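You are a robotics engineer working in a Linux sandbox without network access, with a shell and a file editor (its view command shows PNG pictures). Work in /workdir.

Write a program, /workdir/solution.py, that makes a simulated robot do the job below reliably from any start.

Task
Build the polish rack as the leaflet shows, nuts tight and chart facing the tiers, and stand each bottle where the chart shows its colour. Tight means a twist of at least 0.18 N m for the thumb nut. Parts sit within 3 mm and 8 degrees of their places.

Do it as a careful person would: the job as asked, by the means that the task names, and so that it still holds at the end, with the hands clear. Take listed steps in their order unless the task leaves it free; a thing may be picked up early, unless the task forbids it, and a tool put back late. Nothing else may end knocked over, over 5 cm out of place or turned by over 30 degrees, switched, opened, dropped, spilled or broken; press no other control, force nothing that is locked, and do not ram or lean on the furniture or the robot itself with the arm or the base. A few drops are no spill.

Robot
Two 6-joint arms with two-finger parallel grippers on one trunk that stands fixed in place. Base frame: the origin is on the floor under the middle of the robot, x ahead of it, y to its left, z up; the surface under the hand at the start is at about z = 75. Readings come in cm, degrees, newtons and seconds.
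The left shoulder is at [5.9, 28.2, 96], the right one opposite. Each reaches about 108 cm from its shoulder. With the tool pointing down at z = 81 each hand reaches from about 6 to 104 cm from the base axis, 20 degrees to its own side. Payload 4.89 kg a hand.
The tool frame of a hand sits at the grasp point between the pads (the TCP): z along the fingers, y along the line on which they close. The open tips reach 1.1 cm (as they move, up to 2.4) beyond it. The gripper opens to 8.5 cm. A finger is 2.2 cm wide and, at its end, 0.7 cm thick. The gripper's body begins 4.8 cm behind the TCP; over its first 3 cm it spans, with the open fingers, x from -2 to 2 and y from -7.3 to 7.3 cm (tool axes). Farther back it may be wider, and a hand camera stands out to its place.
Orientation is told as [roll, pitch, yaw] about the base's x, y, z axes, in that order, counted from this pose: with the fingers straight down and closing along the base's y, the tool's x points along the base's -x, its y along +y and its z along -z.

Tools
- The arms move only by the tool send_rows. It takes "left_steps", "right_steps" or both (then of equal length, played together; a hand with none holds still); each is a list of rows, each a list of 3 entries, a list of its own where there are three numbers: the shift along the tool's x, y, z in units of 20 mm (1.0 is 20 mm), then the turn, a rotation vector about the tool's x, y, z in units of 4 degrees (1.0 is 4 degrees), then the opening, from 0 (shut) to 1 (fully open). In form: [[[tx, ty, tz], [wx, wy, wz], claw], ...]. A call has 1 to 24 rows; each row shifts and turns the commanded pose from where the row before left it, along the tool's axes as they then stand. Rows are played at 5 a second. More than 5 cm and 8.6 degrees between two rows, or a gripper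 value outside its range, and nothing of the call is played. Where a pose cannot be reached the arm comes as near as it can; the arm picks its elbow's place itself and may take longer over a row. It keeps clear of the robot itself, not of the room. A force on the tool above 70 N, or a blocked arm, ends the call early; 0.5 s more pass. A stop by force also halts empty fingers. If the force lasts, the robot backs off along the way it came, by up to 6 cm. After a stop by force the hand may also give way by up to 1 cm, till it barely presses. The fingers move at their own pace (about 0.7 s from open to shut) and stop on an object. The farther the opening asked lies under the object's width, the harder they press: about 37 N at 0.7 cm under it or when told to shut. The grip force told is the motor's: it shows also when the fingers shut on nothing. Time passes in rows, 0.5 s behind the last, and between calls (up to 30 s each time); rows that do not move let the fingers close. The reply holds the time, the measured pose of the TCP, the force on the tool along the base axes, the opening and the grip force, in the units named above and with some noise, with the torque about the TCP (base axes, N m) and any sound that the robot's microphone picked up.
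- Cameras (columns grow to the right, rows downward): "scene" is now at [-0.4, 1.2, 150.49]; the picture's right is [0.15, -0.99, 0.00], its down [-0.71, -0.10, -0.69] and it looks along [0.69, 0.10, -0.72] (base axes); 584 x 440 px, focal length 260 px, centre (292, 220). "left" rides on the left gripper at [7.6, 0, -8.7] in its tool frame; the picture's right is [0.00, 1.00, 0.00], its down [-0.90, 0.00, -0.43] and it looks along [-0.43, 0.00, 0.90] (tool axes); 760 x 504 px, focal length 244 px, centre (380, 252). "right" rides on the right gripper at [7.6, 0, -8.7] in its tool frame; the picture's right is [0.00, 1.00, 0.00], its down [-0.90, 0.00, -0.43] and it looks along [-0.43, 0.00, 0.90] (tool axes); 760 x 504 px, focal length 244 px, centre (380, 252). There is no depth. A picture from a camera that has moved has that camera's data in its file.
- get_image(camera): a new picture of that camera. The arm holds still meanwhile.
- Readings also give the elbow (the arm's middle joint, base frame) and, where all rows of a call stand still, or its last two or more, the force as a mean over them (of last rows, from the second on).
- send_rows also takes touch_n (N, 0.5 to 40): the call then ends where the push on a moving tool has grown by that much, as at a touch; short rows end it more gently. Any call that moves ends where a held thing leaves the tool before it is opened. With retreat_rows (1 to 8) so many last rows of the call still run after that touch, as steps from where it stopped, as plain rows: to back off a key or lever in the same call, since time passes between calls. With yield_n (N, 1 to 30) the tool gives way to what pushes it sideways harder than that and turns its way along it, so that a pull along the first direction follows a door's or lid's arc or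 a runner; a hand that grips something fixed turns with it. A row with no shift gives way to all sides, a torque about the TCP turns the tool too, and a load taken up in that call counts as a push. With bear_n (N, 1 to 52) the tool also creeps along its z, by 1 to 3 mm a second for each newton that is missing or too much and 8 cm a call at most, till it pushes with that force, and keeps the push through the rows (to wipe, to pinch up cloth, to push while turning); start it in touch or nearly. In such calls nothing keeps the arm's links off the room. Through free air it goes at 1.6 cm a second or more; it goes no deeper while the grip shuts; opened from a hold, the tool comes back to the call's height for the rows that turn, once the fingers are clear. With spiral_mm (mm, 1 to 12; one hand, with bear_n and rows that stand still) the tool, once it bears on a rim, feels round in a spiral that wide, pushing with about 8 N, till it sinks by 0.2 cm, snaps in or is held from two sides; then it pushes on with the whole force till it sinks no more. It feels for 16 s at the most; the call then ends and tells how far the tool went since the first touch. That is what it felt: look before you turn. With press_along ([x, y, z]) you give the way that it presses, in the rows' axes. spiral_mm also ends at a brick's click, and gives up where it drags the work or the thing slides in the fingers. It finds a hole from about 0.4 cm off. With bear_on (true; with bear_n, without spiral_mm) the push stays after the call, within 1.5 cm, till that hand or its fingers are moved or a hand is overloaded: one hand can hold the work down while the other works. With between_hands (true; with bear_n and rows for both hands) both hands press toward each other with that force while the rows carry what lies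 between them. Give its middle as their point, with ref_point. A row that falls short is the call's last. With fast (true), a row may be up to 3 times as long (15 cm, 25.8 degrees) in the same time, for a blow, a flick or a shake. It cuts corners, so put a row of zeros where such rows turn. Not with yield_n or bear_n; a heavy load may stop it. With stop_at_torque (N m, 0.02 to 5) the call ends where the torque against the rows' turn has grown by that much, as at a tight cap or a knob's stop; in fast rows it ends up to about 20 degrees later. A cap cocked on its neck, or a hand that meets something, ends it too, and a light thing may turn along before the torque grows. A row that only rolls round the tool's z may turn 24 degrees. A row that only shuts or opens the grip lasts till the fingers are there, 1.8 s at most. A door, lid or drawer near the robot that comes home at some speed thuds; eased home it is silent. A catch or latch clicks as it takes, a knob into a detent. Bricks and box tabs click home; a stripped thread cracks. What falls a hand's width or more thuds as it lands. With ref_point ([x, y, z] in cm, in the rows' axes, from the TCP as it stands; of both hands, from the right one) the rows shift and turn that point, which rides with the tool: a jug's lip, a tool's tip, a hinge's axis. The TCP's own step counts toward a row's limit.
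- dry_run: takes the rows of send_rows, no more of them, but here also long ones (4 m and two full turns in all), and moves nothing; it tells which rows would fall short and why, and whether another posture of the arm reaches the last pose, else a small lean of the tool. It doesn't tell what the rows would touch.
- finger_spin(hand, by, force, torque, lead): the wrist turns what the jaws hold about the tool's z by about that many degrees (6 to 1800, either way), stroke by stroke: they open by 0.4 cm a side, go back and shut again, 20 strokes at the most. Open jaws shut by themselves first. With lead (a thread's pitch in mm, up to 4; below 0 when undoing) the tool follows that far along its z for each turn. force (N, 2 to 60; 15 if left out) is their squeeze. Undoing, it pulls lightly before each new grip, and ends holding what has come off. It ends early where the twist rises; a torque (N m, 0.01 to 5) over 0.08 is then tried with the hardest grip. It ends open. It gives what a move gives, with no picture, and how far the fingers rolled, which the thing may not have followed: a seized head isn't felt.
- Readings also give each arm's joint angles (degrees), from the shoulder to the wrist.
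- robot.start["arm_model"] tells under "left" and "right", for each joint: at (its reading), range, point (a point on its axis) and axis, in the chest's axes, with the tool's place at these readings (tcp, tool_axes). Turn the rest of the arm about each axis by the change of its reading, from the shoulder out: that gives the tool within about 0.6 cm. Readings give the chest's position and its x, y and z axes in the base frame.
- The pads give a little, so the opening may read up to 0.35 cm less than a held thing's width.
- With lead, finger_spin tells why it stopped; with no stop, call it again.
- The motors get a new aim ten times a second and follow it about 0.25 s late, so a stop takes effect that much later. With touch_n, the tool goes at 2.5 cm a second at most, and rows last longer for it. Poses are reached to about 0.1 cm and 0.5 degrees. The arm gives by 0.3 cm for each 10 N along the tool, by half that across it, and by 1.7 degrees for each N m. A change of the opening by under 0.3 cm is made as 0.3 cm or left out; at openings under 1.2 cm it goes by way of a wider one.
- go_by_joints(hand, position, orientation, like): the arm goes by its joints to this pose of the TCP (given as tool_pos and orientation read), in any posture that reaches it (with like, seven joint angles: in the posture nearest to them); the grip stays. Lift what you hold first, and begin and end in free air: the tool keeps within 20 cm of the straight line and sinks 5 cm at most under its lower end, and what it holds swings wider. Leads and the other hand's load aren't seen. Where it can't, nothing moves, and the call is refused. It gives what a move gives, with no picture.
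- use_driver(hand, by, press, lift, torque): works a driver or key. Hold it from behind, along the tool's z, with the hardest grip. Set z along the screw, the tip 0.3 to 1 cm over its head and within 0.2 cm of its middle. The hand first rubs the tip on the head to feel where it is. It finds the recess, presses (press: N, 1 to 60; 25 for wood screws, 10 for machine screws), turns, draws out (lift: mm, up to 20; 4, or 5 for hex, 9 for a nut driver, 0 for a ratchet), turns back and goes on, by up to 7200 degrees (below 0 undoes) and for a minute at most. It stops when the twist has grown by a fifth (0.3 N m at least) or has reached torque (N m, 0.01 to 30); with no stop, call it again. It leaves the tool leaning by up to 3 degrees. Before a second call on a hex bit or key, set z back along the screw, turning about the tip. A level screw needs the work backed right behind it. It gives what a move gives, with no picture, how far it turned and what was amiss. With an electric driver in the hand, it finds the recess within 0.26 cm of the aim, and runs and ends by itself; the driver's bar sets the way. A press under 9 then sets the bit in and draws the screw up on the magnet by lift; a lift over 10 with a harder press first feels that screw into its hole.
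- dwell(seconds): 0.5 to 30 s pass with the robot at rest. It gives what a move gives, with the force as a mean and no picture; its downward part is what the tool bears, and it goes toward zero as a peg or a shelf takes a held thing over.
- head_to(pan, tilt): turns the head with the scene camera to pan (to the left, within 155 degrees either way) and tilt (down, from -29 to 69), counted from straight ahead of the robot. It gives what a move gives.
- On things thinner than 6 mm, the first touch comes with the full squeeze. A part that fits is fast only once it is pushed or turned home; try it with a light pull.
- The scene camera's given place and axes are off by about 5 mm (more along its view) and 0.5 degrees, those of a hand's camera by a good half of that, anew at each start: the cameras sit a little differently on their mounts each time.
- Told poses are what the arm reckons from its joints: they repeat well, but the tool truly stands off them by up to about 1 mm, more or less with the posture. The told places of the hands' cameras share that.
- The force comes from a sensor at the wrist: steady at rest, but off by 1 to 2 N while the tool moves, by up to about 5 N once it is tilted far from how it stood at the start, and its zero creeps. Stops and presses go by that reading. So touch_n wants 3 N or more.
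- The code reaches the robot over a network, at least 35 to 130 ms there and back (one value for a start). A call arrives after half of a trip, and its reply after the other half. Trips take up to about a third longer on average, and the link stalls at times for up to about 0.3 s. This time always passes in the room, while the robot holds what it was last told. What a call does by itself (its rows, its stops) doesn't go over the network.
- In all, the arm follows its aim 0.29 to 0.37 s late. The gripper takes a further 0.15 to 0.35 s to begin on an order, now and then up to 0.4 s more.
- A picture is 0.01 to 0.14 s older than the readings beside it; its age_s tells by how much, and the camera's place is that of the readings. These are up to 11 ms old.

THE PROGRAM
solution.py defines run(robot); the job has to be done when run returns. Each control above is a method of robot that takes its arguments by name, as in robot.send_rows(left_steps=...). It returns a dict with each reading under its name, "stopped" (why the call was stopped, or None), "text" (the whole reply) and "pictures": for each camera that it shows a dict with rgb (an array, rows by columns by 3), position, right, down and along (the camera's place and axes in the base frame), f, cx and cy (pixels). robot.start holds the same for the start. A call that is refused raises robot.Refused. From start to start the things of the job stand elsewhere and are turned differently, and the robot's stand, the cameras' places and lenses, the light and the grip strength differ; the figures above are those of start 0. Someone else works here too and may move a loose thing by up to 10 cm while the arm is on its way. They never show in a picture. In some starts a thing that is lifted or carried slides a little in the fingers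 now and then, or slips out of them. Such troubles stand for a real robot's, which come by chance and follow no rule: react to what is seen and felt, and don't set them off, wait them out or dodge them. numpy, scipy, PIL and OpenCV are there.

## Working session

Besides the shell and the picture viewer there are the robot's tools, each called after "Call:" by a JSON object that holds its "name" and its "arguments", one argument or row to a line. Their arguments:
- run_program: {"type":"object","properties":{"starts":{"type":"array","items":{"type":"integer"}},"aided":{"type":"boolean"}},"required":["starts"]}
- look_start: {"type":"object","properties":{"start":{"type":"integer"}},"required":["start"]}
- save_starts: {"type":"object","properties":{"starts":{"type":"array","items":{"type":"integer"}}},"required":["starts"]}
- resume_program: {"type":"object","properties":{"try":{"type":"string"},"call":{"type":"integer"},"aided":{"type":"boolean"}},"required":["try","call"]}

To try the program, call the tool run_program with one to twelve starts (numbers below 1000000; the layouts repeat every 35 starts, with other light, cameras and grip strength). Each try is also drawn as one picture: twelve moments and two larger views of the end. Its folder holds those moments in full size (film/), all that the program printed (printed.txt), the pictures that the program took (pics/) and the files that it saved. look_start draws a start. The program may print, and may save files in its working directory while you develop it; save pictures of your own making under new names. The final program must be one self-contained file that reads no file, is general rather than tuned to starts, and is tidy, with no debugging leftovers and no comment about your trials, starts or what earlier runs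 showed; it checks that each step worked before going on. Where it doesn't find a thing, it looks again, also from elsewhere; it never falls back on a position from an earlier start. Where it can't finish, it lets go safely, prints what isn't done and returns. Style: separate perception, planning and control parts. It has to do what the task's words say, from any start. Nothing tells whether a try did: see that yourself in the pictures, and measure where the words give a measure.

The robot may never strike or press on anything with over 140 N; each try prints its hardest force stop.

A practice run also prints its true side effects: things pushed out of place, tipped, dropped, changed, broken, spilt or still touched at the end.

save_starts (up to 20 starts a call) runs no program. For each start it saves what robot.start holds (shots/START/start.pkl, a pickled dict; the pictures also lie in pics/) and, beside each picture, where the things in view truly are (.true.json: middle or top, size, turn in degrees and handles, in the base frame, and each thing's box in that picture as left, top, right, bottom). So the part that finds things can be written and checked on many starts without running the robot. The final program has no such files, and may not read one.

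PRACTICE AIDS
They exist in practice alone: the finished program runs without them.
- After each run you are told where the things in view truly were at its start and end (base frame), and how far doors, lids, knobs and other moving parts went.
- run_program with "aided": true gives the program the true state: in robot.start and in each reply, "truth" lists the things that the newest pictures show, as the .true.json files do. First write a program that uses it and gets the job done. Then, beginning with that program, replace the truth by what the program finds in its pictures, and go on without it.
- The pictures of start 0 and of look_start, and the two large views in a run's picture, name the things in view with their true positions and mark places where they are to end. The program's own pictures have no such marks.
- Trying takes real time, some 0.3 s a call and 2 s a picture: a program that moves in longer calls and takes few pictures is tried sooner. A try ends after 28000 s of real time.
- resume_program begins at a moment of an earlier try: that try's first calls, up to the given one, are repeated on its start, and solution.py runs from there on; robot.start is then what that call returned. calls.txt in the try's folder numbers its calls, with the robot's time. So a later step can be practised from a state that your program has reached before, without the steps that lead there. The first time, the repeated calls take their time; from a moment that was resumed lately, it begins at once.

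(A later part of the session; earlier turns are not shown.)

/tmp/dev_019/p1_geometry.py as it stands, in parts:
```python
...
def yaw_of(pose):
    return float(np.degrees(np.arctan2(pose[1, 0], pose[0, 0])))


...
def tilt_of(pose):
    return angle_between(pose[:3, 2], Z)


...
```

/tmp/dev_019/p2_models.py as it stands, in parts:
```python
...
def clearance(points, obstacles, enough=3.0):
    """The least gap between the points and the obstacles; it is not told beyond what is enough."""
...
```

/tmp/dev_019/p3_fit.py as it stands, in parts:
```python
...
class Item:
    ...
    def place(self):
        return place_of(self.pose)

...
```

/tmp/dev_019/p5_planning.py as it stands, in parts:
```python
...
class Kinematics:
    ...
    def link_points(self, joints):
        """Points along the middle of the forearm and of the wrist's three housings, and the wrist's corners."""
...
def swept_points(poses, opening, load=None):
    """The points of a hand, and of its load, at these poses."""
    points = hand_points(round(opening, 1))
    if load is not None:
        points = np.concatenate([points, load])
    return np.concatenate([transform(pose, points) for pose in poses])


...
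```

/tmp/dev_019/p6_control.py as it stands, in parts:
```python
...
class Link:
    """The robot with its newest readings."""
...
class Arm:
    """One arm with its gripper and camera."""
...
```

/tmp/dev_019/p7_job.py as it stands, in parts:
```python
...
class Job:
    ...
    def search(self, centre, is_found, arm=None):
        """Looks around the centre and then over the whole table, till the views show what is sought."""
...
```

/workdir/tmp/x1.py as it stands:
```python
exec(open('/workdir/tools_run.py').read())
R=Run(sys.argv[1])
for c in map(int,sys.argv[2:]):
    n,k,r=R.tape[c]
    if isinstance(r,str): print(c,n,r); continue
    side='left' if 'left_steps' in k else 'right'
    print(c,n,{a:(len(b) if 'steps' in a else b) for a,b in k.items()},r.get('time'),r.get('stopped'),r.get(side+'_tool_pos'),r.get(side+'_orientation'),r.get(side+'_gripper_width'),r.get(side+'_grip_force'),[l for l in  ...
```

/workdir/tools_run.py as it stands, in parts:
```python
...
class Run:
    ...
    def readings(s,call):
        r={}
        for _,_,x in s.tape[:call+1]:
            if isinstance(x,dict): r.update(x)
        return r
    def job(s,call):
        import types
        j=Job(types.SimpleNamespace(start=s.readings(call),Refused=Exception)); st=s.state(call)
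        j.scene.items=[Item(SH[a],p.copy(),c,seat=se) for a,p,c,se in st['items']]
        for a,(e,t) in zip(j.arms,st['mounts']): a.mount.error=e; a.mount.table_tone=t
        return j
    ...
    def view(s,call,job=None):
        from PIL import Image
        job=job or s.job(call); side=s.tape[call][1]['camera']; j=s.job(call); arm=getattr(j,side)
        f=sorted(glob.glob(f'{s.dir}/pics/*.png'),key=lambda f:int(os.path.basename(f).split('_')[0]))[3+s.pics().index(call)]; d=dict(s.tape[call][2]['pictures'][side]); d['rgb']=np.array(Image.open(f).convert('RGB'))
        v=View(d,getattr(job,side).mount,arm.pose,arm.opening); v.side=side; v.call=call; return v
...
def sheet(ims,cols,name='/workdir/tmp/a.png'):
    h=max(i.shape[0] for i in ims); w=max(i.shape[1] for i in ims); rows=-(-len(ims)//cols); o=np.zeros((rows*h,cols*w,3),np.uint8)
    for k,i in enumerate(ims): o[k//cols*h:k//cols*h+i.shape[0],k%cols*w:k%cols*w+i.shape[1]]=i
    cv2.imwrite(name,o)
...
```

```bash
cd /workdir && sed -n 170,312p dev/p4_find.py && sed -n 448,602p dev/p4_find.py
```

```text
def nearest_views(item, views, count=5):
    core = transform(item.pose, item.shape.core)
    showing = [view for view in views if view.shows(core).mean() > 0.4]
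    return sorted(showing, key=lambda view: np.linalg.norm(view.eye - item.middle))[:count]


def material_match(item, views, blockers):
    """The share of the item's core that shows its material; None where too little of it is in view."""
    core = transform(item.pose, item.shape.core)
    wanted = [MATERIALS.index(name) for name in item.materials]
    matches = []
    for view in views:
        seen = view.shows(core)
        for other in blockers:
            if other is not item and other.shape not in FIXTURES:
                seen &= ~hidden_by(other, view.eye, core, 0.1)
        matches.extend(np.isin(view.sample(view.project(core[seen])[0], view.materials, cv2.INTER_NEAREST), wanted))
    return float(np.mean(matches)) if len(matches) >= len(core) / 2 else None


def lowest_z(item):
    return item.points[:, 2].min()


def upright_frame(item):
    """The frame, in the item's axes, that has the directions of the base frame."""
    return inverse(item.pose) @ shift(*item.middle)


def resting_heights(item, known):
    """The heights of the surfaces on which the item could be resting."""
    heights = [TABLE_Z, TRAY_Z] + [HOLDER_Z - TONGUE_DEPTH] * (item.shape is SIDE)
    return heights + [other.place[2] for other in known if other.shape is BASE and gap_to(other, item.points) < 0.8]


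def refine(item, views, blockers):
    """Fits a roughly placed item; it is taken to lie flat on a surface unless the views say otherwise."""
    views, blockers = nearest_views(item, views), [other for other in blockers if other is not item]
    free = Item(item.shape, item.pose)
    if item.shape is not BOTTLE:
        fit([free], views, [freedom_about(upright_frame(item), LEVEL)], (8, 6, 4, 3), blockers)
    fit([free], views, [FREE], (6, 4, 3, 3, 2, 2), blockers)
    item.pose, item.support = free.pose, free.support
    axes = free.pose[:3, :3].T
    if item.shape is BOTTLE:
        axes = np.array([axes[2], unit(Z - axes[2] * axes[2, 2])])
    up = max([*axes, *-axes], key=lambda direction: direction[2])
    lean = angle_between(up, Z)
    if lean > {NUT: 20, BOTTLE: 14}.get(item.shape, 10):
        return
    level = Item(item.shape, shift(*free.middle) @ turn(np.cross(up, Z), lean) @ shift(*-free.middle) @ free.pose)
    rises = [z - lowest_z(level) for z in resting_heights(level, blockers) if abs(z - lowest_z(level)) < 1.3]
    trials = [(Item(item.shape, raised(level.pose, rise)), FLAT, 0.1 - 0.05 * abs(rise)) for rise in rises]
    if all(abs(rise) > 0.5 for rise in rises):
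        trials.append((level, LEVEL, 0.04))
    for trial, stiffness, favour in trials:
        fit([trial], views, [freedom_about(upright_frame(trial), stiffness)], FINE, blockers)
    rating, best = max(((trial.support + favour, trial) for trial, _, favour in trials), key=lambda entry: entry[0])
    if rating > free.support:
        item.pose, item.support = best.pose, best.support


def overlaps(item, others):
    solid = [other for other in others if other is not item and other.shape not in (HOLDER, LEAFLET)]
    return clearance(transform(item.pose, item.shape.core), solid) < 0


def sureness(item, match):
    """A fit's worth from its edges and its material. Highlights change the latter, but only a bottle is told by it."""
    by_edges_alone = 0.0 if item.shape is BOTTLE else min((item.support - 0.6) / 0.3, 1.0)
    return item.support * max(match or 0.0, by_edges_alone)


def credit(item, views, known):
    """How sure it is, from 0 to 1, that the item is where it has been fitted."""
    if item.support < 0.45 or lowest_z(item) < TABLE_Z - 0.7 or overlaps(item, known):
        return 0.0
    if lowest_z(item) > TRAY_Z + 1.2 and clearance(item.points, [other for other in known if other is not item]) > 0.8:
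        return 0.0
    return sureness(item, material_match(item, nearest_views(item, views), known))


def sighting(item, view, known, leeway=0.5):
    """How well, from 0 to 1, one view shows the item just where it is thought to be; None if it is out of view."""
    match = material_match(item, [view], known)
    if match is None or len(visible_edges(view, item, known)[0]) < 20:
        return None
    trial = Item(item.shape, item.pose)
    fit([trial], [view], [freedom(0.1, 0.1, 0.1, 1, 1, 1)], FINE, [other for other in known if other is not item])
    return sureness(trial, match) * (np.linalg.norm(trial.middle - item.middle) < leeway)


HALF_TURN, FULL_TURN = np.arange(0, 180, 3), np.arange(0, 360, 4)
RESTS = {
    BASE: [(shift(z=TABLE_Z + BASE_HEIGHT), HALF_TURN)],
    SIDE: [(shift(z=HOLDER_Z), FULL_TURN)],
    TIER: [(shift(z=z), HALF_TURN) for z in (TRAY_Z, TABLE_Z)],
    CHART: [(shift(z=z), HALF_TURN) for z in (TRAY_Z, TABLE_Z)],
    NUT: [(shift(z=z), [0]) for z in (TRAY_Z, TABLE_Z)],
}
END_OVER_END = shift(z=BOTTLE_HEIGHT - 1) @ turn(X, 180)
LEAST_CREDIT = 0.25


def find_parts(shape, rests, count, views, area, known):
    """Up to so many parts of a shape in the area, other than the known ones."""
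    guesses = [guess for rest, yaws in rests for guess in likely_poses(shape, rest, views, area, count + 5, yaws)]
    guesses = [(score, Item(shape, pose)) for score, pose in sorted(guesses, key=lambda guess: -guess[0])]
    guesses = [(score, item) for score, item in guesses if score > 0 and not overlaps(item, known)][:2 * count + 3]
    for _, item in guesses:
        refine(item, views, known)
        if shape is CHART:
            face_print(item, views, known)
    found = []
    for _ in range(count):
        rated = [(score, credit(item, views, [*known, *found]), item) for score, item in guesses if item not in found]
        rated = [(np.sqrt(score) * sure, item) for score, sure, item in rated if sure >= LEAST_CREDIT]
        if rated:
            found.append(max(rated, key=lambda entry: entry[0])[1])
    return found


def find_bottles(colours, views, area, known):
    """The bottles of these colours that stand, lean or lie in the area."""
    rivals = [[Item(BOTTLE, pose, colour) for _, pose in poses]
              for colour, poses in zip(colours, likely_bottles(colours, views, area))]
    found = []
    for candidates in filter(None, rivals):
        others = [*known, *(rival[0] for rival in rivals if rival and rival is not candidates)]
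        candidates += [Item(BOTTLE, candidates[0].pose @ END_OVER_END, candidates[0].colour)]
        for item in candidates:
            item.pose = raised(item.pose, max(0, TABLE_Z - lowest_z(item)))
            refine(item, views, others)
        credits = [credit(item, views, others) for item in candidates]
        candidates.insert(0, candidates[int(np.argmax(credits))])
        if max(credits) >= LEAST_CREDIT:
            found.append(candidates[0])
    return found


def warmth_map(views, area):


def cap_contrast(pose, view):
    """How plainly the end of a bottle's cap shows as an even disc."""
    height, radius = CAP_PROFILE[-1]
    middle = view.project(transform(pose, height * Z))[0]
    spokes = view.project(transform(pose, ring_points(radius, height, 40)))[0] - middle
    inside, outside = (middle + spokes + offset * unit(spokes) for offset in (-1.8, 1.8))
    shown = view.sample([inside, outside], view.open, cv2.INTER_NEAREST).all(axis=0)
    contrast = np.linalg.norm(view.sample(outside, view.log_rgb) - view.sample(inside, view.log_rgb), axis=1)
    disc = tone_of(view.sample(middle + 0.7 * spokes, view.log_rgb)) * (1, 1, 0.7)
    unevenness = np.linalg.norm(disc - np.median(disc, axis=0), axis=1).mean()
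    return np.sqrt(contrast[shown].clip(max=1)).sum() / max(shown.sum(), 16) - unevenness


def cap_sag(pose, view):
    """How far a held bottle, seen from above its cap, has sunk from the pose."""
    sags = np.arange(-0.25, 2.8, 0.05)
    slight = sags < 0.27
    best = np.argmax([cap_contrast(raised(pose, -sag), view) for sag in sags] + 0.12 * slight)
    return 0.0 if slight[best] else sags[best]


def fit_held(item, view, known):
    """Fits a part that lies between the pads; it may have slid along them or swung about their closing line."""
    end_on = item.shape is BOTTLE and angle_between(item.pose[:3, 2], -view.tool[:3, 2]) < 30
    start = raised(item.pose, -cap_sag(item.pose, view)) if end_on else item.pose
    pads = inverse(start) @ view.tool @ shift(z=1.2)
    others = [other for other in known if other is not item]
    play, proof = (0.02, 0.18) if item.shape is BOTTLE else (0.1, 0.06)
    best = firm = Item(item.shape, start)
    fit([firm], [view], [freedom_about(pads, freedom(play, play / 2, 0.01, 0.1, 0.1, 0.2))], blockers=others)
    if not end_on:
        slides = itertools.product((0, 0.6, 1.2, 1.8, 2.4), (0, -7, 7, -15, 15)) if firm.support < 0.7 else [(0, 0)]
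        for sag, swing in slides:
            trial = Item(item.shape, raised(start @ pads @ turn(Y, swing) @ inverse(pads), -sag))
            fit([trial], [view], [freedom_about(pads, freedom(0.4, 0.05, 0.4, 0.1, 4, 0.2))], blockers=others)
            if trial.support > max(best.support + 0.02 * sag, firm.support + proof):
                best = trial
    item.pose, item.support = best.pose, best.support


@functools.cache
def rack_shape(parts):
    """One shape for the parts, each given with its place in the base's axes."""
    rack = Shape("rack", ("wood", "brass", "white", "glare"))
    rack.core = np.concatenate([shape.core + place for shape, place in parts])
    for shape, place in parts:
        edges = shape.edges.copy()
        edges[:, 0] += place
        rack.edges = np.concatenate([rack.edges, edges])
        rack.boxes += [(low + place, high + place) for low, high in shape.boxes]
        rack.lathes += [(centre + np.multiply(place, (1, 1, 0)), profile + (place[2], 0)) for centre, profile in shape.lathes]
    return rack


class Scene:
    """What is known of the things on the table."""

    PART_COUNTS = {TIER: 3, CHART: 1, SIDE: 2, NUT: 2}

    def __init__(self):
        self.items = []

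    def of_shape(self, shape):
        return [item for item in self.items if item.shape is shape]

    def loose(self, shape, colour=""):
        return [item for item in self.of_shape(shape) if item.seat is None and item.colour == colour]

    def without(self, *left_out):
        return [item for item in self.items if item not in left_out]

    @property
    def base(self):
        return self.of_shape(BASE)[0]

    @property
    def built(self):
        return [item for item in self.items if item.seat is not None]

    @property
    def frame(self):
        """The built parts that make up the rack's outline."""
        return [item for item in self.built if item.shape not in (NUT, BOTTLE)]

    @property
    def lacking_colours(self):
        return [colour for colour in PAINTS if colour not in [item.colour for item in self.items]]

    def lacking(self, shape):
        return len(self.lacking_colours) if shape is BOTTLE else self.PART_COUNTS[shape] - len(self.of_shape(shape))

    def find_lacking(self, views, area, shapes=(TIER, CHART, SIDE, BOTTLE, NUT)):
        """Looks in the area for what is not known yet; returns whether nothing of these shapes lacks any more."""
        for shape in filter(self.lacking, shapes):
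            if shape is BOTTLE:
                self.items += find_bottles(self.lacking_colours, views, area, self.items)
            else:
                self.items += find_parts(shape, RESTS[shape], self.lacking(shape), views, area, self.items)
        return not any(map(self.lacking, shapes))

    def confirm(self, item, views):
        """Fits the item near where it was; returns whether the views, and above all the last one, show it there."""
        refine(item, views, self.items)
        last = sighting(item, views[-1], self.items)
        return credit(item, views, self.items) >= LEAST_CREDIT and (last is None or last >= LEAST_CREDIT)

    def unseen(self, views, built=False):
        """The parts, loose or built in, that the views ought to show in their places but do not."""
        missed = []
        for item in self.items:
            if item.shape not in (BASE, *FIXTURES) and (item.seat is not None) == built:
                near = [view for view in views if np.linalg.norm(view.eye - item.middle) < 45]
                ratings = [rating for view in near if (rating := sighting(item, view, self.items)) is not None]
                if ratings and max(ratings) < (0.35 if built else 0.2):
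                    missed.append(item)
        return missed

    def forget_unseen(self, views):
        self.items = self.without(*self.unseen(views))

    def on_base(self):
        """The loose bottles that lie on the base or reach over it."""
        return [item for item in self.of_shape(BOTTLE) if item.seat is None
                and (np.abs(transform(inverse(self.base.pose), item.points)[:, :2]) < np.subtract(BASE_HALF, 0.3)).all(axis=1).any()]

    def rack(self):
        return Item(rack_shape(tuple((item.shape, tuple(place_of(item.seat))) for item in self.frame)), self.base.pose)

    def put_rack(self, pose):
        for item in self.built:
            item.pose = pose @ item.seat

    def build_in(self, item, seat):
        item.seat, item.pose = seat, self.base.pose @ seat

    def track_rack(self, views):
        """Fits the rack near where it was; returns whether it is there."""
        rack = self.rack()
        fit([rack], views, [freedom(z=0.1, roll=0.02, pitch=0.02)], blockers=self.without(*self.frame))
        if rack.support > 0.5:
            self.put_rack(rack.pose)
        return rack.support > 0.5

    def find_rack(self, views, area):
        """Looks for the rack anywhere in the area; returns whether it is found."""
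        shape, yaws = self.rack().shape, HALF_TURN - 90 + yaw_of(self.base.pose)
        rests = [(shift(z=TABLE_Z + BASE_HEIGHT), yaws if len(self.frame) == 1 else FULL_TURN)]
        for rack in find_parts(shape, rests, 1, views, area, []):
            self.put_rack(rack.pose)
            return True
        return False
```

```bash
cd /workdir && sed -n 1,60p dev/p2_models.py | cut -c1-160; grep -n "BOTTLE\b\|CAP_\|SOCKET" dev/p2_models.py | cut -c1-200
```

```text
# =============================================================================
# Models of the parts and of the hand
# =============================================================================
# In every part's own axes x runs to the back of the rack, y along its width, z up.

class Shape:
    """The solids of a part, the edges by which it shows in a picture, and core points that show its materials."""

    SPACING = 0.3

    def __init__(self, name, materials=(), core=()):
        self.name = name
        self.materials = materials
        self.core = np.array(core, float)
        self.boxes = []
        self.lathes = []
        self.edges = np.zeros((0, 7, 3))

    def add_edge(self, points, tangents, face, other_face=None, brighter=False):
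        """A face is (vector across it, its normal); `brighter` says the first face outshines its neighbour."""
        other_face = other_face or (np.zeros(3), np.zeros(3))
        columns = [points, tangents, *face, *other_face, np.full(3, float(brighter))]
        rows = np.stack([np.broadcast_to(column, np.shape(points)) for column in columns], axis=1)
        self.edges = np.concatenate([self.edges, rows])

    def add_line(self, start, end, face, other_face=None, brighter=False):
        start, end = np.array(start, float), np.array(end, float)
        count = max(2, round(np.linalg.norm(end - start) / self.SPACING + 0.01))
        shares = (np.arange(count)[:, None] + 1) / (count + 1)
        self.add_edge(start + shares * (end - start), unit(end - start), face, other_face, brighter)

    def add_circle(self, centre, radius, count, normal=Z, brighter=True):
        first = unit(np.cross(Y, normal))
        angles = np.linspace(0, 2 * np.pi, count, endpoint=False)[:, None]
        outward = np.cos(angles) * first + np.sin(angles) * np.cross(normal, first)
        self.add_edge(centre + radius * outward, np.cross(normal, outward), (outward * 9, normal), brighter=brighter)

    def add_rim(self, corners, wall=None, brighter=False):
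        """The rim of a level face, anticlockwise seen from above; clockwise, it is the rim of a slot."""
        corners = np.array(corners, float)
        for start, end in zip(corners, np.roll(corners, -1, axis=0)):
            inward = np.cross(Z, unit(end - start))
            wall_face = (-Z * wall, -inward) if wall else None
            self.add_line(start, end, (inward * 2, Z), wall_face, brighter)

    def add_plate(self, outline, thickness_axis):
        """A plate with the given outline on its middle plane, anticlockwise seen from where the axis points."""
        outline = np.array(outline, float)
        half = np.array(thickness_axis) / 2
        normal = unit(half)
        for before, start, end in zip(np.roll(outline, 1, axis=0), outline, np.roll(outline, -1, axis=0)):
            inward = np.cross(normal, unit(end - start))
            for sign in (1, -1):
                self.add_line(start + sign * half, end + sign * half, (inward * 1.5, sign * normal), (-2 * sign * half, -inward))
            self.add_line(start - half, start + half, (end - start, -inward),
                          (before - start, -np.cross(normal, unit(start - before))))

    def add_box(self, low, high):
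        self.boxes.append((np.array(low, float), np.array(high, float)))

95:SOCKET_YS = (4.6, 0.0, -4.6)
96:SOCKET_RADIUS, SOCKET_DEPTH = 1.47, 1.4
110:CAP_PROFILE = ((4.2, 0.85), (7.17, 0.77))
111:BOTTLE_HEIGHT, BOTTLE_RADIUS, CAP_RADIUS = 7.2, 1.4, 0.82
149:    for y in SOCKET_YS:
150:        shape.add_circle(np.array([0, y, TIER_HEIGHT]), SOCKET_RADIUS, 36)
181:    shape.add_lathe(0, 0, CAP_PROFILE)
200:NUT, BOTTLE = nut_shape(), bottle_shape()
```

```bash
cd /workdir && ls runs; cat > tmp/y1.py <<'EOF'
import glob,re
tot=0
for f in sorted(glob.glob('/workdir/runs/01[3-9]_*/log.txt')):
    L=open(f).read().split('\n'); cur=''; pl=''
    for i,l in enumerate(L):
        m=re.search(r'=====\s(.*)',l)
        if m: cur=m.group(1)
        if ' plan ' in l: pl=l
        if 'bottle' in cur and ' insert ' in l:
            tot+=1
            prev=[x for x in L[i-4:i] if 'lower_to' in x or 'press_down' in x]
            if any('press_down' in x for x in prev) or 'False' in l:
                print(f.split('/')[-2],cur,re.search(r'c=[\d.]+',pl).group(0))
                for x in prev+[l]: print('    ',x[:150])
print(tot)
EOF
python3 tmp/y1.py
```

```text
003_start0
004_start1
005_start0
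006_start0
007_start0
008_start0
009_start0
010_start0
011_start0
012_start1
012_start10
012_start11
012_start14
012_start17
012_start22
012_start29
012_start3
012_start31
012_start32
013_start0
013_start2
013_start4
013_start5
014_start1
014_start3
014_start32
014_start4
015_start36
015_start38
015_start64
015_start67
016_start102
016_start63
016_start71
016_start81
017_start15
017_start6
017_start7
017_start8
018_start12
018_start13
018_start16
018_start18
018_start19
018_start20
018_start21
018_start23
018_start24
018_start25
018_start50
018_start9
019_start48
019_start55
019_start69
019_start99
013_start5 pink bottle c=0.0
     [307 668s]  lower_to h=1.72 F[-0.1, 0.6, 2.3] M[-0.11, -0.01, -0.03] o1.73 
     [308 685s]  press_down (8, 3) {'spiral_mm': 3} z=86.57 F[0.9, -0.1, 8.0] M[-0.01, -0.01, -0.02] o1.68 
     [308 685s]  insert False off [-0.14, -0.09, 1.44, -0.25, -0.06, 1.32] 
013_start5 pink bottle c=0.0
     [314 692s]  lower_to h=1.55 F[0.2, -0.2, 1.3] M[-0.03, 0.08, 0.01] o1.68 
     [315 711s]  press_down (8, 3) {'spiral_mm': 3} z=85.45 F[-3.9, -4.5, 9.5] M[-0.14, 0.25, 0.04] o1.68 
     [315 711s]  insert True off [0.13, -0.06, 0.27, 0.17, 0.2, -0.22] 
013_start5 purple bottle c=0.0
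     [330 736s]  lower_to h=1.23 F[0.1, 0.3, 0.8] M[-0.08, 0.02, -0.01] o1.73 
     [331 754s]  press_down (8, 3) {'spiral_mm': 3} z=85.16 F[-3.7, -0.9, 9.8] M[-0.05, 0.12, 0.06] o1.68 
     [331 754s]  insert True off [0.15, 0.12, -0.01, 0.22, -0.25, -0.04] 
013_start5 green bottle c=0.0
     [376 826s]  lower_to h=1.22 F[-0.1, 0.5, 1.1] M[-0.1, 0.01, -0.03] o1.73 
     [377 844s]  press_down (8, 3) {'spiral_mm': 3} z=81.83 F[5.0, 0.7, 8.5] M[-0.18, -0.2, -0.04] o1.73 
     [377 844s]  insert True off [-0.13, 0.09, -0.11, -0.75, -0.26, 1.81] 
013_start5 yellow bottle c=0.0
     [392 867s]  lower_to h=1.50 F[-0.1, 0.6, 0.3] M[-0.1, -0.01, -0.02] o1.73 
     [393 885s]  press_down (8, 3) {'spiral_mm': 3} z=78.92 F[-0.1, -2.9, 9.9] M[-0.1, -0.01, -0.03] o1.68 
     [393 885s]  insert True off [0.08, 0.04, 0.21, -0.25, 0.15, 0.58] 
013_start5 orange bottle c=0.0
     [408 909s]  lower_to h=0.59 F[-0.5, 1.1, 4.3] M[-0.36, -0.01, -0.07] o1.73 
     [409 926s]  press_down (8, 3) {'spiral_mm': 3} z=79.21 F[-2.5, 1.0, 9.7] M[-0.26, 0.07, -0.03] o1.73 
     [409 926s]  insert False off [0.11, -0.07, 0.5, 0.11, -0.5, 0.93] 
013_start5 orange bottle c=0.0
     [415 933s]  lower_to h=1.52 F[-0.2, 1.0, 3.2] M[-0.22, -0.01, -0.04] o1.73 
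     [416 950s]  press_down (8, 3) {'spiral_mm': 3} z=80.08 F[0.5, 0.3, 10.8] M[-0.11, 0.01, -0.03] o1.73 
     [416 950s]  insert False off [-0.13, 0.01, 1.35, -0.23, -0.3, 0.23] 
013_start5 orange bottle c=0.0
     [422 957s]  lower_to h=1.51 F[0.0, 0.4, 2.7] M[-0.11, 0.02, -0.02] o1.73 
     [423 974s]  press_down (8, 3) {'spiral_mm': 3} z=80.10 F[0.8, -0.1, 8.6] M[-0.05, -0.05, -0.04] o1.73 
     [423 974s]  insert False off [-0.2, -0.01, 1.35, -0.16, 0.02, -0.27] 
013_start5 orange bottle c=0.0
     [443 1007s]  lower_to h=0.56 F[0.3, 1.0, 3.7] M[-0.39, 0.03, -0.05] o1.68 
     [444 1024s]  press_down (8, 3) {'spiral_mm': 3} z=79.12 F[0.2, -0.5, 10.1] M[-0.37, -0.06, -0.1] o1.68 
     [444 1024s]  insert False off [-0.07, -0.07, 0.39, -0.33, -0.23, 2.96] 
013_start5 orange bottle c=0.0
     [450 1032s]  lower_to h=1.32 F[-0.1, 0.7, 1.1] M[-0.13, 0.0, -0.04] o1.68 
     [451 1050s]  press_down (8, 3) {'spiral_mm': 3} z=78.75 F[3.8, 1.6, 9.5] M[-0.13, -0.14, -0.02] o1.68 
     [451 1050s]  insert True off [-0.21, -0.08, 0.01, -0.79, -0.23, 0.24] 
013_start5 red bottle c=0.0
     [466 1074s]  lower_to h=0.59 F[0.0, 1.6, 3.7] M[-0.42, 0.05, -0.04] o1.73 
     [467 1091s]  press_down (8, 3) {'spiral_mm': 3} z=79.16 F[-1.2, -0.9, 9.9] M[-0.39, 0.07, -0.04] o1.73 
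     [467 1091s]  insert False off [-0.13, -0.05, 0.41, -0.07, -0.18, 2.25] 
013_start5 red bottle c=0.0
     [473 1098s]  lower_to h=1.27 F[0.2, 1.5, 2.3] M[-0.18, 0.04, -0.02] o1.73 
     [474 1116s]  press_down (8, 3) {'spiral_mm': 3} z=79.63 F[2.4, -2.1, 9.3] M[-0.19, -0.14, -0.1] o1.73 
     [474 1116s]  insert False off [-0.59, -0.2, 0.89, -0.25, -0.2, 1.87] 
014_start32 purple bottle c=0.0
     [350 759s]  lower_to h=1.17 F[-0.2, 0.4, -0.9] M[-0.12, 0.03, -0.03] o1.72 
     [351 777s]  press_down (8, 3) {'spiral_mm': 3} z=85.14 F[3.6, -1.2, 6.7] M[-0.25, -0.08, -0.03] o1.72 
     [351 777s]  insert True off [-0.19, -0.02, -0.08, -0.1, -0.6, 1.17] 
014_start32 teal bottle c=0.8
     [383 826s]  lower_to h=1.47 F[0.2, -0.3, -5.2] M[-0.39, -0.65, -0.02] o1.67 
     [384 843s]  press_down (8, 3) {'spiral_mm': 3} z=83.32 F[0.4, -1.9, 0.5] M[-0.48, -0.73, -0.12] o1.67 
     [384 843s]  insert False off [-0.07, -0.01, 1.28, 0.07, -0.55, -0.5] 
014_start32 teal bottle c=0.8
     [390 849s]  lower_to h=1.26 F[0.2, 0.1, -5.1] M[-0.39, -0.56, -0.11] o1.67 
     [391 867s]  press_down (8, 3) {'spiral_mm': 5} z=83.19 F[2.7, 0.6, 1.7] M[-0.24, -0.82, -0.02] o1.67 
     [391 867s]  insert False off [-0.11, -0.25, 1.12, 0.76, -0.52, 4.0] 
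014_start32 teal bottle c=0.8
     [397 873s]  lower_to h=1.21 F[1.0, -1.3, -5.2] M[-0.29, -0.58, 0.03] o1.67 
     [398 891s]  press_down (8, 3) {'spiral_mm': 7} z=83.16 F[-6.4, -5.5, 2.3] M[-0.72, -0.33, -0.23] o1.67 
     [398 891s]  insert False off [-0.35, 0.4, 1.12, -0.7, -0.06, 3.01] 
014_start4 purple bottle c=0.0
     [436 824s]  lower_to h=1.13 F[0.1, 0.4, 0.5] M[-0.05, 0.06, -0.02] o1.72 
     [437 842s]  press_down (8, 3) {'spiral_mm': 3} z=84.93 F[2.5, 0.3, 9.2] M[-0.05, -0.08, 0.01] o1.72 
     [437 842s]  insert True off [-0.06, -0.04, -0.43, 0.0, -0.65, 1.33] 
015_start36 purple bottle c=0.0
     [339 760s]  lower_to h=1.58 F[0.7, 1.1, 0.4] M[-0.05, 0.09, 0.01] o1.67 
     [340 778s]  press_down (8, 3) {'spiral_mm': 3} z=86.27 F[-0.1, 6.4, 7.7] M[0.08, 0.16, 0.0] o1.73 
     [340 778s]  insert False off [0.27, -0.03, 1.02, -0.16, -0.43, -1.3] 
015_start36 purple bottle c=0.0
     [346 786s]  lower_to h=1.63 F[1.5, -1.1, -0.4] M[0.13, 0.26, 0.11] o1.73 
     [347 804s]  press_down (8, 3) {'spiral_mm': 5} z=86.56 F[-3.5, -1.0, 8.0] M[0.23, 0.38, 0.11] o1.73 
     [347 804s]  insert False off [0.37, -0.3, 1.31, 0.21, -0.27, 1.27] 
015_start36 purple bottle c=0.0
     [353 811s]  lower_to h=1.21 F[1.0, -0.8, -0.3] M[0.09, 0.15, 0.03] o1.73 
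     [354 829s]  press_down (8, 3) {'spiral_mm': 7} z=85.78 F[8.4, -7.5, 7.5] M[-0.03, -0.09, -0.04] o1.73 
     [354 829s]  insert True off [-0.44, 0.38, 0.48, -1.09, 0.67, 2.54] 
015_start64 green bottle c=0.1
     [470 937s]  lower_to h=0.95 F[-0.4, 0.3, 0.9] M[-0.09, -0.04, 0.0] o1.68 
     [471 954s]  press_down (8, 3) {'spiral_mm': 3} z=82.46 F[-3.7, -1.8, 7.0] M[-0.06, -0.03, 0.01] o1.73 
     [471 954s]  insert True off [-0.0, -0.12, 0.45, 0.2, -0.15, 0.92] 
015_start64 red bottle c=0.1
     [603 1193s]  lower_to h=3.07 F[-1.4, 1.5, 0.0] M[-0.21, -0.17, -0.07] o1.63 
     [604 1211s]  press_down (8, 3) {'spiral_mm': 3} z=79.85 F[-3.5, 1.1, 8.0] M[-0.15, -0.07, -0.06] o1.63 
     [604 1211s]  insert False off [0.04, 0.2, 1.1, -0.4, 0.08, 1.12] 
015_start67 teal bottle c=0.1
     [408 908s]  lower_to h=0.93 F[0.3, 0.6, 0.5] M[-0.09, 0.05, 0.01] o1.71 
     [409 925s]  press_down (8, 3) {'spiral_mm': 3} z=82.53 F[-1.4, 2.4, 4.6] M[0.09, -0.06, 0.04] o1.71 
     [409 925s]  insert True off [-0.03, -0.02, 0.48, 0.08, 0.04, 0.59] 
015_start67 teal bottle c=0.1
     [452 1000s]  lower_to h=1.08 F[0.2, 0.3, 0.8] M[-0.04, 0.03, 0.02] o1.71 
     [453 1017s]  press_down (8, 3) {'spiral_mm': 3} z=82.82 F[-4.3, -2.6, 8.8] M[-0.09, 0.1, 0.01] o1.71 
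     [453 1017s]  insert True off [0.18, 0.05, 0.75, -0.34, 0.08, 1.85] 
016_start71 pink bottle c=0.0
     [333 724s]  lower_to True h=1.27 F[0.3, -0.2, -0.3] M[-0.07, 0.12, 0.04] o1.73 
     [334 742s]  press_down (8, 3) {'spiral_mm': 3} z=85.13 F[-2.1, 1.9, 6.3] M[0.21, 0.29, 0.09] o1.73 
     [334 742s]  insert True off [0.08, -0.25, -0.06, 0.11, -0.65, 1.23] 
019_start55 orange bottle c=0.1
     [473 933s]  lower_to True h=1.74 F[0.9, -1.7, -0.1] M[0.24, 0.15, 0.01] o1.68 
     [474 950s]  press_down (8, 3) {'spiral_mm': 3} z=80.39 F[-0.8, -4.0, 5.7] M[-0.01, 0.29, -0.06] o1.68 
     [474 950s]  insert False off [-0.03, -0.02, 1.51, -0.55, -0.18, 0.89] 
019_start55 orange bottle c=0.1
     [480 957s]  lower_to True h=0.87 F[1.0, -1.3, 0.4] M[0.16, 0.18, 0.04] o1.68 
     [481 974s]  press_down (8, 3) {'spiral_mm': 5} z=79.41 F[0.7, 0.3, 3.6] M[0.27, 0.08, 0.04] o1.68 
     [481 974s]  insert False off [-0.61, 0.15, 0.53, 0.04, -0.09, 0.55] 
158
```

```bash
cd /workdir && grep -n "^\[35[0-9]\|^\[36[0-4]" runs/019_start55/log.txt | cut -c1-200; python3 tmp/x1.py 019_start55 355 356 357 358 359; cat dev/elog.py | head -80
```

```text
186:[353 744s]  take F[0.3, -1.6, -2.1] M[0.2, -0.05, 0.1] o1.68 
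187:[354 744s]  fit_held [-0.0, -0.0, 0.01, -0.0, -0.01, 0.0] s=0.81 
188:[354 744s] >put_down [ 57.4 -20.7  75.9]
189:[356 750s]  measure_load slip [0.12, 0.03, 0.31, -0.0, -2.5, -0.0] s=0.97 F[3.3, -1.1, 0.1] M[-0.04, 0.31, 0.28] o1.64 
190:[358 753s]  follow STOP stopped in row 5 (right hand): the force on the tool changed by as muc F[3.8, -1.5, -0.1] M[0.0, 0.33, 0.31] o1.64 
191:[358 753s]  lower_to True h=1.38 F[3.8, -1.5, -0.1] M[0.0, 0.33, 0.31] o1.64 
192:[359 754s] !!put_down the purple bottle does not come to rest where it should
193:[359 754s] >recover .
194:[359 754s] >put_down [ 57.4 -20.7  75.9]
195:[359 754s] !!put_down the right hand has no clear way
196:[359 754s] >put_down [ 51.4 -22.2  75.9]
197:[359 754s] !!put_down the right hand has no clear way
198:[359 754s] >put_down [ 45.4 -22.2  75.9]
199:[359 754s] !!put_down the right hand has no clear way
200:[359 754s] >put_down [ 58.9 -14.7  75.9]
201:[359 754s] !!put_down the right hand has no clear way
202:[359 754s] >put_down [61.1 33.4 75.9]
203:[359 754s] !!put_down the right hand has no clear way
204:[359 754s] >put_down [55.1 33.4 75.9]
205:[359 754s] !!put_down the right hand has no clear way
206:[359 754s] >put_down [49.1 33.4 75.9]
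207:[359 754s] !!put_down the right hand has no clear way
208:[359 754s] >put_down [58.1 37.9 75.9]
209:[359 754s] !!put_down the right hand has no clear way
210:[359 754s] >put_down [ 58.  -22.2  77.3]
211:[361 760s]  measure_load slip [0.03, -0.02, 0.18, 0.02, -1.78, 0.01] s=0.90 F[0.1, -2.1, -0.8] M[0.25, 0.0, 0.13] o1.64 
212:[363 764s]  follow STOP stopped in row 10 (right hand): the force on the tool changed by as mu F[0.3, -2.1, -1.2] M[0.25, 0.0, 0.12] o1.64 
213:[363 764s]  lower_to True h=-0.08 F[0.3, -2.1, -1.2] M[0.25, 0.0, 0.12] o1.64 
355 send_rows {'right_steps': 21} 749.6 None [58.31, -22.2, 86.51] [0.3, 59.7, -59.9] 1.64 36.5 []
356 get_image {'camera': 'right'} None None None None None None []
357 send_rows {'right_steps': 2} 751.9 None [58.32, -22.35, 84.47] [0.3, 62.4, -59.9] 1.64 37.2 []
358 send_rows {'right_steps': 13, 'touch_n': 4} 753.4 stopped in row 5 (right hand): the force on the tool changed by as much as was asked; the commanded pose now lies on the row's line, as far along as the tool got [58.35, -22.32, 83.45] [0.2, 62.4, -59.9] 1.64 37.0 []
359 send_rows {'right_steps': 2} 754.4 None [58.33, -22.33, 86.46] [0.2, 62.3, -60.0] 1.64 36.8 []


# ---- development only: logging
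def _wrap(cls, name, before=None, after=None):
    import time as _t
    holder = globals() if cls is None else None
    f = holder[name] if cls is None else getattr(cls, name)
    def g(*a, **k):
        if before:
            try: m = before(*a, **k); m and note(f'>{name}', m)
            except Exception as e: note('logerr', name, repr(e))
        t0 = _t.process_time()
        try: r = f(*a, **k)
        except (Setback, Unfinished) as e:
            if not getattr(e, 'logged', 0): note(f'!!{name}', e); e.logged = 1
            raise
        if after:
            try: m = after(r, *a, **k); dt = _t.process_time() - t0; m and note(f' {name}', m, f'cpu{dt:.0f}' if dt > 2 else '')
            except Exception as e: note('logerr', name, repr(e))
        return r
    if cls is None: holder[name] = g
    else: setattr(cls, name, g)
def _F(a): return f"F{a.reading('ft_force').round(1).tolist()} M{a.reading('ft_torque').round(2).tolist()} o{a.opening:.2f}"
def _plan(r, job, item, goals, gap):
    if not r: return f'{item} NO PLAN gap {gap} goals {len(goals)}'
    a, T = r; o = []
    for p in (T.start, T.goal):
        tool = p @ T.grasp.tool; y, l = yaw_and_lean(tool)
        o.append(f'yaw {y:.0f} lean {np.degrees(np.linalg.norm(l)):.0f} gap {stance_gap([tool], T.grasp.opening, job.scene.without(item)):.1f}')
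    return f'{show(item)} {"ASIDE " if len(goals) > 1 else ""}{a.side} c={T.grasp.cost:.1f} w={T.grasp.width:.1f} {o}'
def _dump(job):
    import pickle
    _dump.n = getattr(_dump, 'n', [])
    _dump.n.append(dict(call=note.count(), items=[(i.shape.name, i.pose, i.colour, i.seat) for i in job.scene.items],
                        mounts=[(a.mount.error, a.mount.table_tone) for a in job.arms], steps=[(s.name, s.shape.name, s.seat, s.colour) for s in job.steps]))
    pickle.dump(_dump.n, open('states.pkl', 'wb'))
_wrap(Job, 'survey', after=lambda r, j: '\n    '.join([str([sp(a.mount.error) for a in j.arms]), *map(show, j.scene.items)]))
_wrap(Job, 'attempt', before=lambda j, s, *a, **k: (_dump(j), f'===== {s.name}')[1])
_wrap(Job, 'plan', after=_plan)
_wrap(Job, 'search', before=lambda j, c, *a, **k: str(np.round(c, 1)), after=lambda r, *a, **k: str(r))
_wrap(Job, 'lose', before=lambda j, i: show(i))
_wrap(Job, 'recover', before=lambda j: '.')
_wrap(Job, 'inspect', before=lambda j: (_dump(j), '.')[1], after=lambda r, j: str([s.name for s in j.open_steps()]))
_wrap(Job, 'measure_load', after=lambda r, j, a, v: f'slip {sp(a.load.grasp.tool @ a.load.hold)} s={a.load.item.support:.2f} {_F(a)}')
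_wrap(Arm, 'take', after=lambda r, a, i, g: _F(a))
_wrap(Job, 'check_lift')
_wrap(Job, 'check_neighbours')
_wrap(Job, 'pick')
_wrap(Job, 'put_down', before=lambda j, a, p: str(p[:3, 3].round(1)))
_wrap(None, 'fit_held', before=lambda i, v, k: (setattr(i, 'was', i.pose), None)[1], after=lambda r, i, v, k: sys._getframe(2).f_code.co_name == 'check_lift' and f'{sp(inverse(i.was) @ i.pose)} s={i.support:.2f}')
_wrap(Arm, 'lower_to', after=lambda r, a, p, *x, **k: f'{r} h={a.height_over(p):.2f} {_F(a)}')
_wrap(Arm, 'press_down', after=lambda r, a, *x, **k: f'{x} {k} z={a.load.item.place[2]:.2f} {_F(a)}')
_wrap(Arm, 'insert', after=lambda r, a, s, *x: f'{r} off {sp(inverse(s) @ a.load.item.pose)}')
_wrap(Arm, 'start_nut', after=lambda r, a, s: f'{r} off {sp(inverse(s) @ a.load.item.pose)}')
_wrap(Arm, 'tighten', after=lambda r, a, *x: f'{r:.3f} z={a.pose[2, 3]:.2f} {_F(a)}')
_wrap(Arm, 'follow', after=lambda r, a, *x, **k: r and f'STOP {r[:70]} {_F(a)}')
_wrap(Scene, 'confirm', before=lambda s, i, v: (setattr(i, 'was', i.pose), None)[1], after=lambda r, s, i, v: f'{r} {show(i)} moved {sp(inverse(i.was) @ i.pose)}')
_wrap(Scene, 'track_rack', before=lambda s, v: (setattr(s, 'was', s.base.pose), None)[1], after=lambda r, s, v: f'{r} {sp(inverse(s.was) @ s.base.pose)}')
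_wrap(Scene, 'find_lacking', after=lambda r, s, *a, **k: f'{r} lacking {[(h.name, s.lacking(h)) for h in (TIER, CHART, SIDE, BOTTLE, NUT) if s.lacking(h)]}')
_wrap(None, 'sighting', after=lambda r, i, *a, **k: r is not None and (r < 0.45 or sys._getframe(2).f_code.co_name == 'check_built') and f'{i} {r:.2f}')
import sys

import warnings; warnings.filterwarnings('ignore', 'Gimbal')
```

```bash
cd /workdir && cat > tmp/y2.py <<'EOF'
exec(open('/workdir/tools_run.py').read())
R=Run('019_start55')
ims=[np.clip(R.view(c).rgb[...,::-1],0,255).astype(np.uint8) for c in (356,376,475,482)]
sheet(ims,2)
j=R.job(356)
for it in j.scene.items: print(it, it.place.round(1), round(tilt_of(it.pose)), round(yaw_of(it.pose)))
r=R.tape[358][2]; print(r['right_joint angles'], r['right_elbow'])
rd=R.readings(358); a=Arm(Link(__import__('types').SimpleNamespace(start=rd)),'right')
pts=swept_points([a.pose],a.opening)
print('hand low',pts[:,2].min(), pts[pts[:,2].argmin()], [(str(i),round(clearance(pts,[i],enough=5),2)) for i in j.scene.items if clearance(pts,[i],enough=5)<4])
l,w=a.kinematics.link_points(a.joints); print(l[:,2].min(), [(str(i),round(clearance(l,[i],enough=10),2)) for i in j.scene.items if clearance(l,[i],enough=10)<9])
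EOF
python3 tmp/y2.py
```

```text
base [54.6 15.  76.7] 0 0
tier [48.6 14.9 78.3] 0 0
tier [53.2 15.  81.5] 0 0
tier [57.8 15.  84.7] 0 0
chart [61.5 15.  89.7] 0 0
side [54.6  6.7 76.7] 0 0
side [54.6 23.3 76.7] 0 0
red bottle [ 51.6 -13.3  75.9] 0 0
orange bottle [44.9 -2.7 75.9] 0 0
yellow bottle [59.3 -5.9 75.9] 0 0
green bottle [ 45.  -13.4  75.9] 0 0
teal bottle [61.4  0.3 75.9] 0 0
blue bottle [51.5 -7.1 75.9] 0 0
purple bottle [ 58.  -22.2  77.3] 90 0
pink bottle [57.8 15.  85.3] 0 0
black bottle [57.8 10.4 85.3] 0 0
nut [61.5  6.7 90.5] 0 0
nut [61.4 23.3 90.5] 0 0
tray [54.  42.8 75.9] 0 0
tray [ 51.8 -12.8  75.9] 0 0
leaflet [64.9 -9.4 75. ] 30 0
holder [54.  51.5 77.5] 0 0
holder [54.  56.  77.5] 0 0
[-11.3, 38.7, 0.0, 94.1, 81.4, 48.1, 27.9] [32.17, -46.5, 129.2]
hand low 81.36421810760197 [ 56.23204255 -21.68050208  81.36421811] [('purple bottle', 2.71), ('leaflet', 2.79)]
90.0877241662485 [('leaflet', 7.5)]
```

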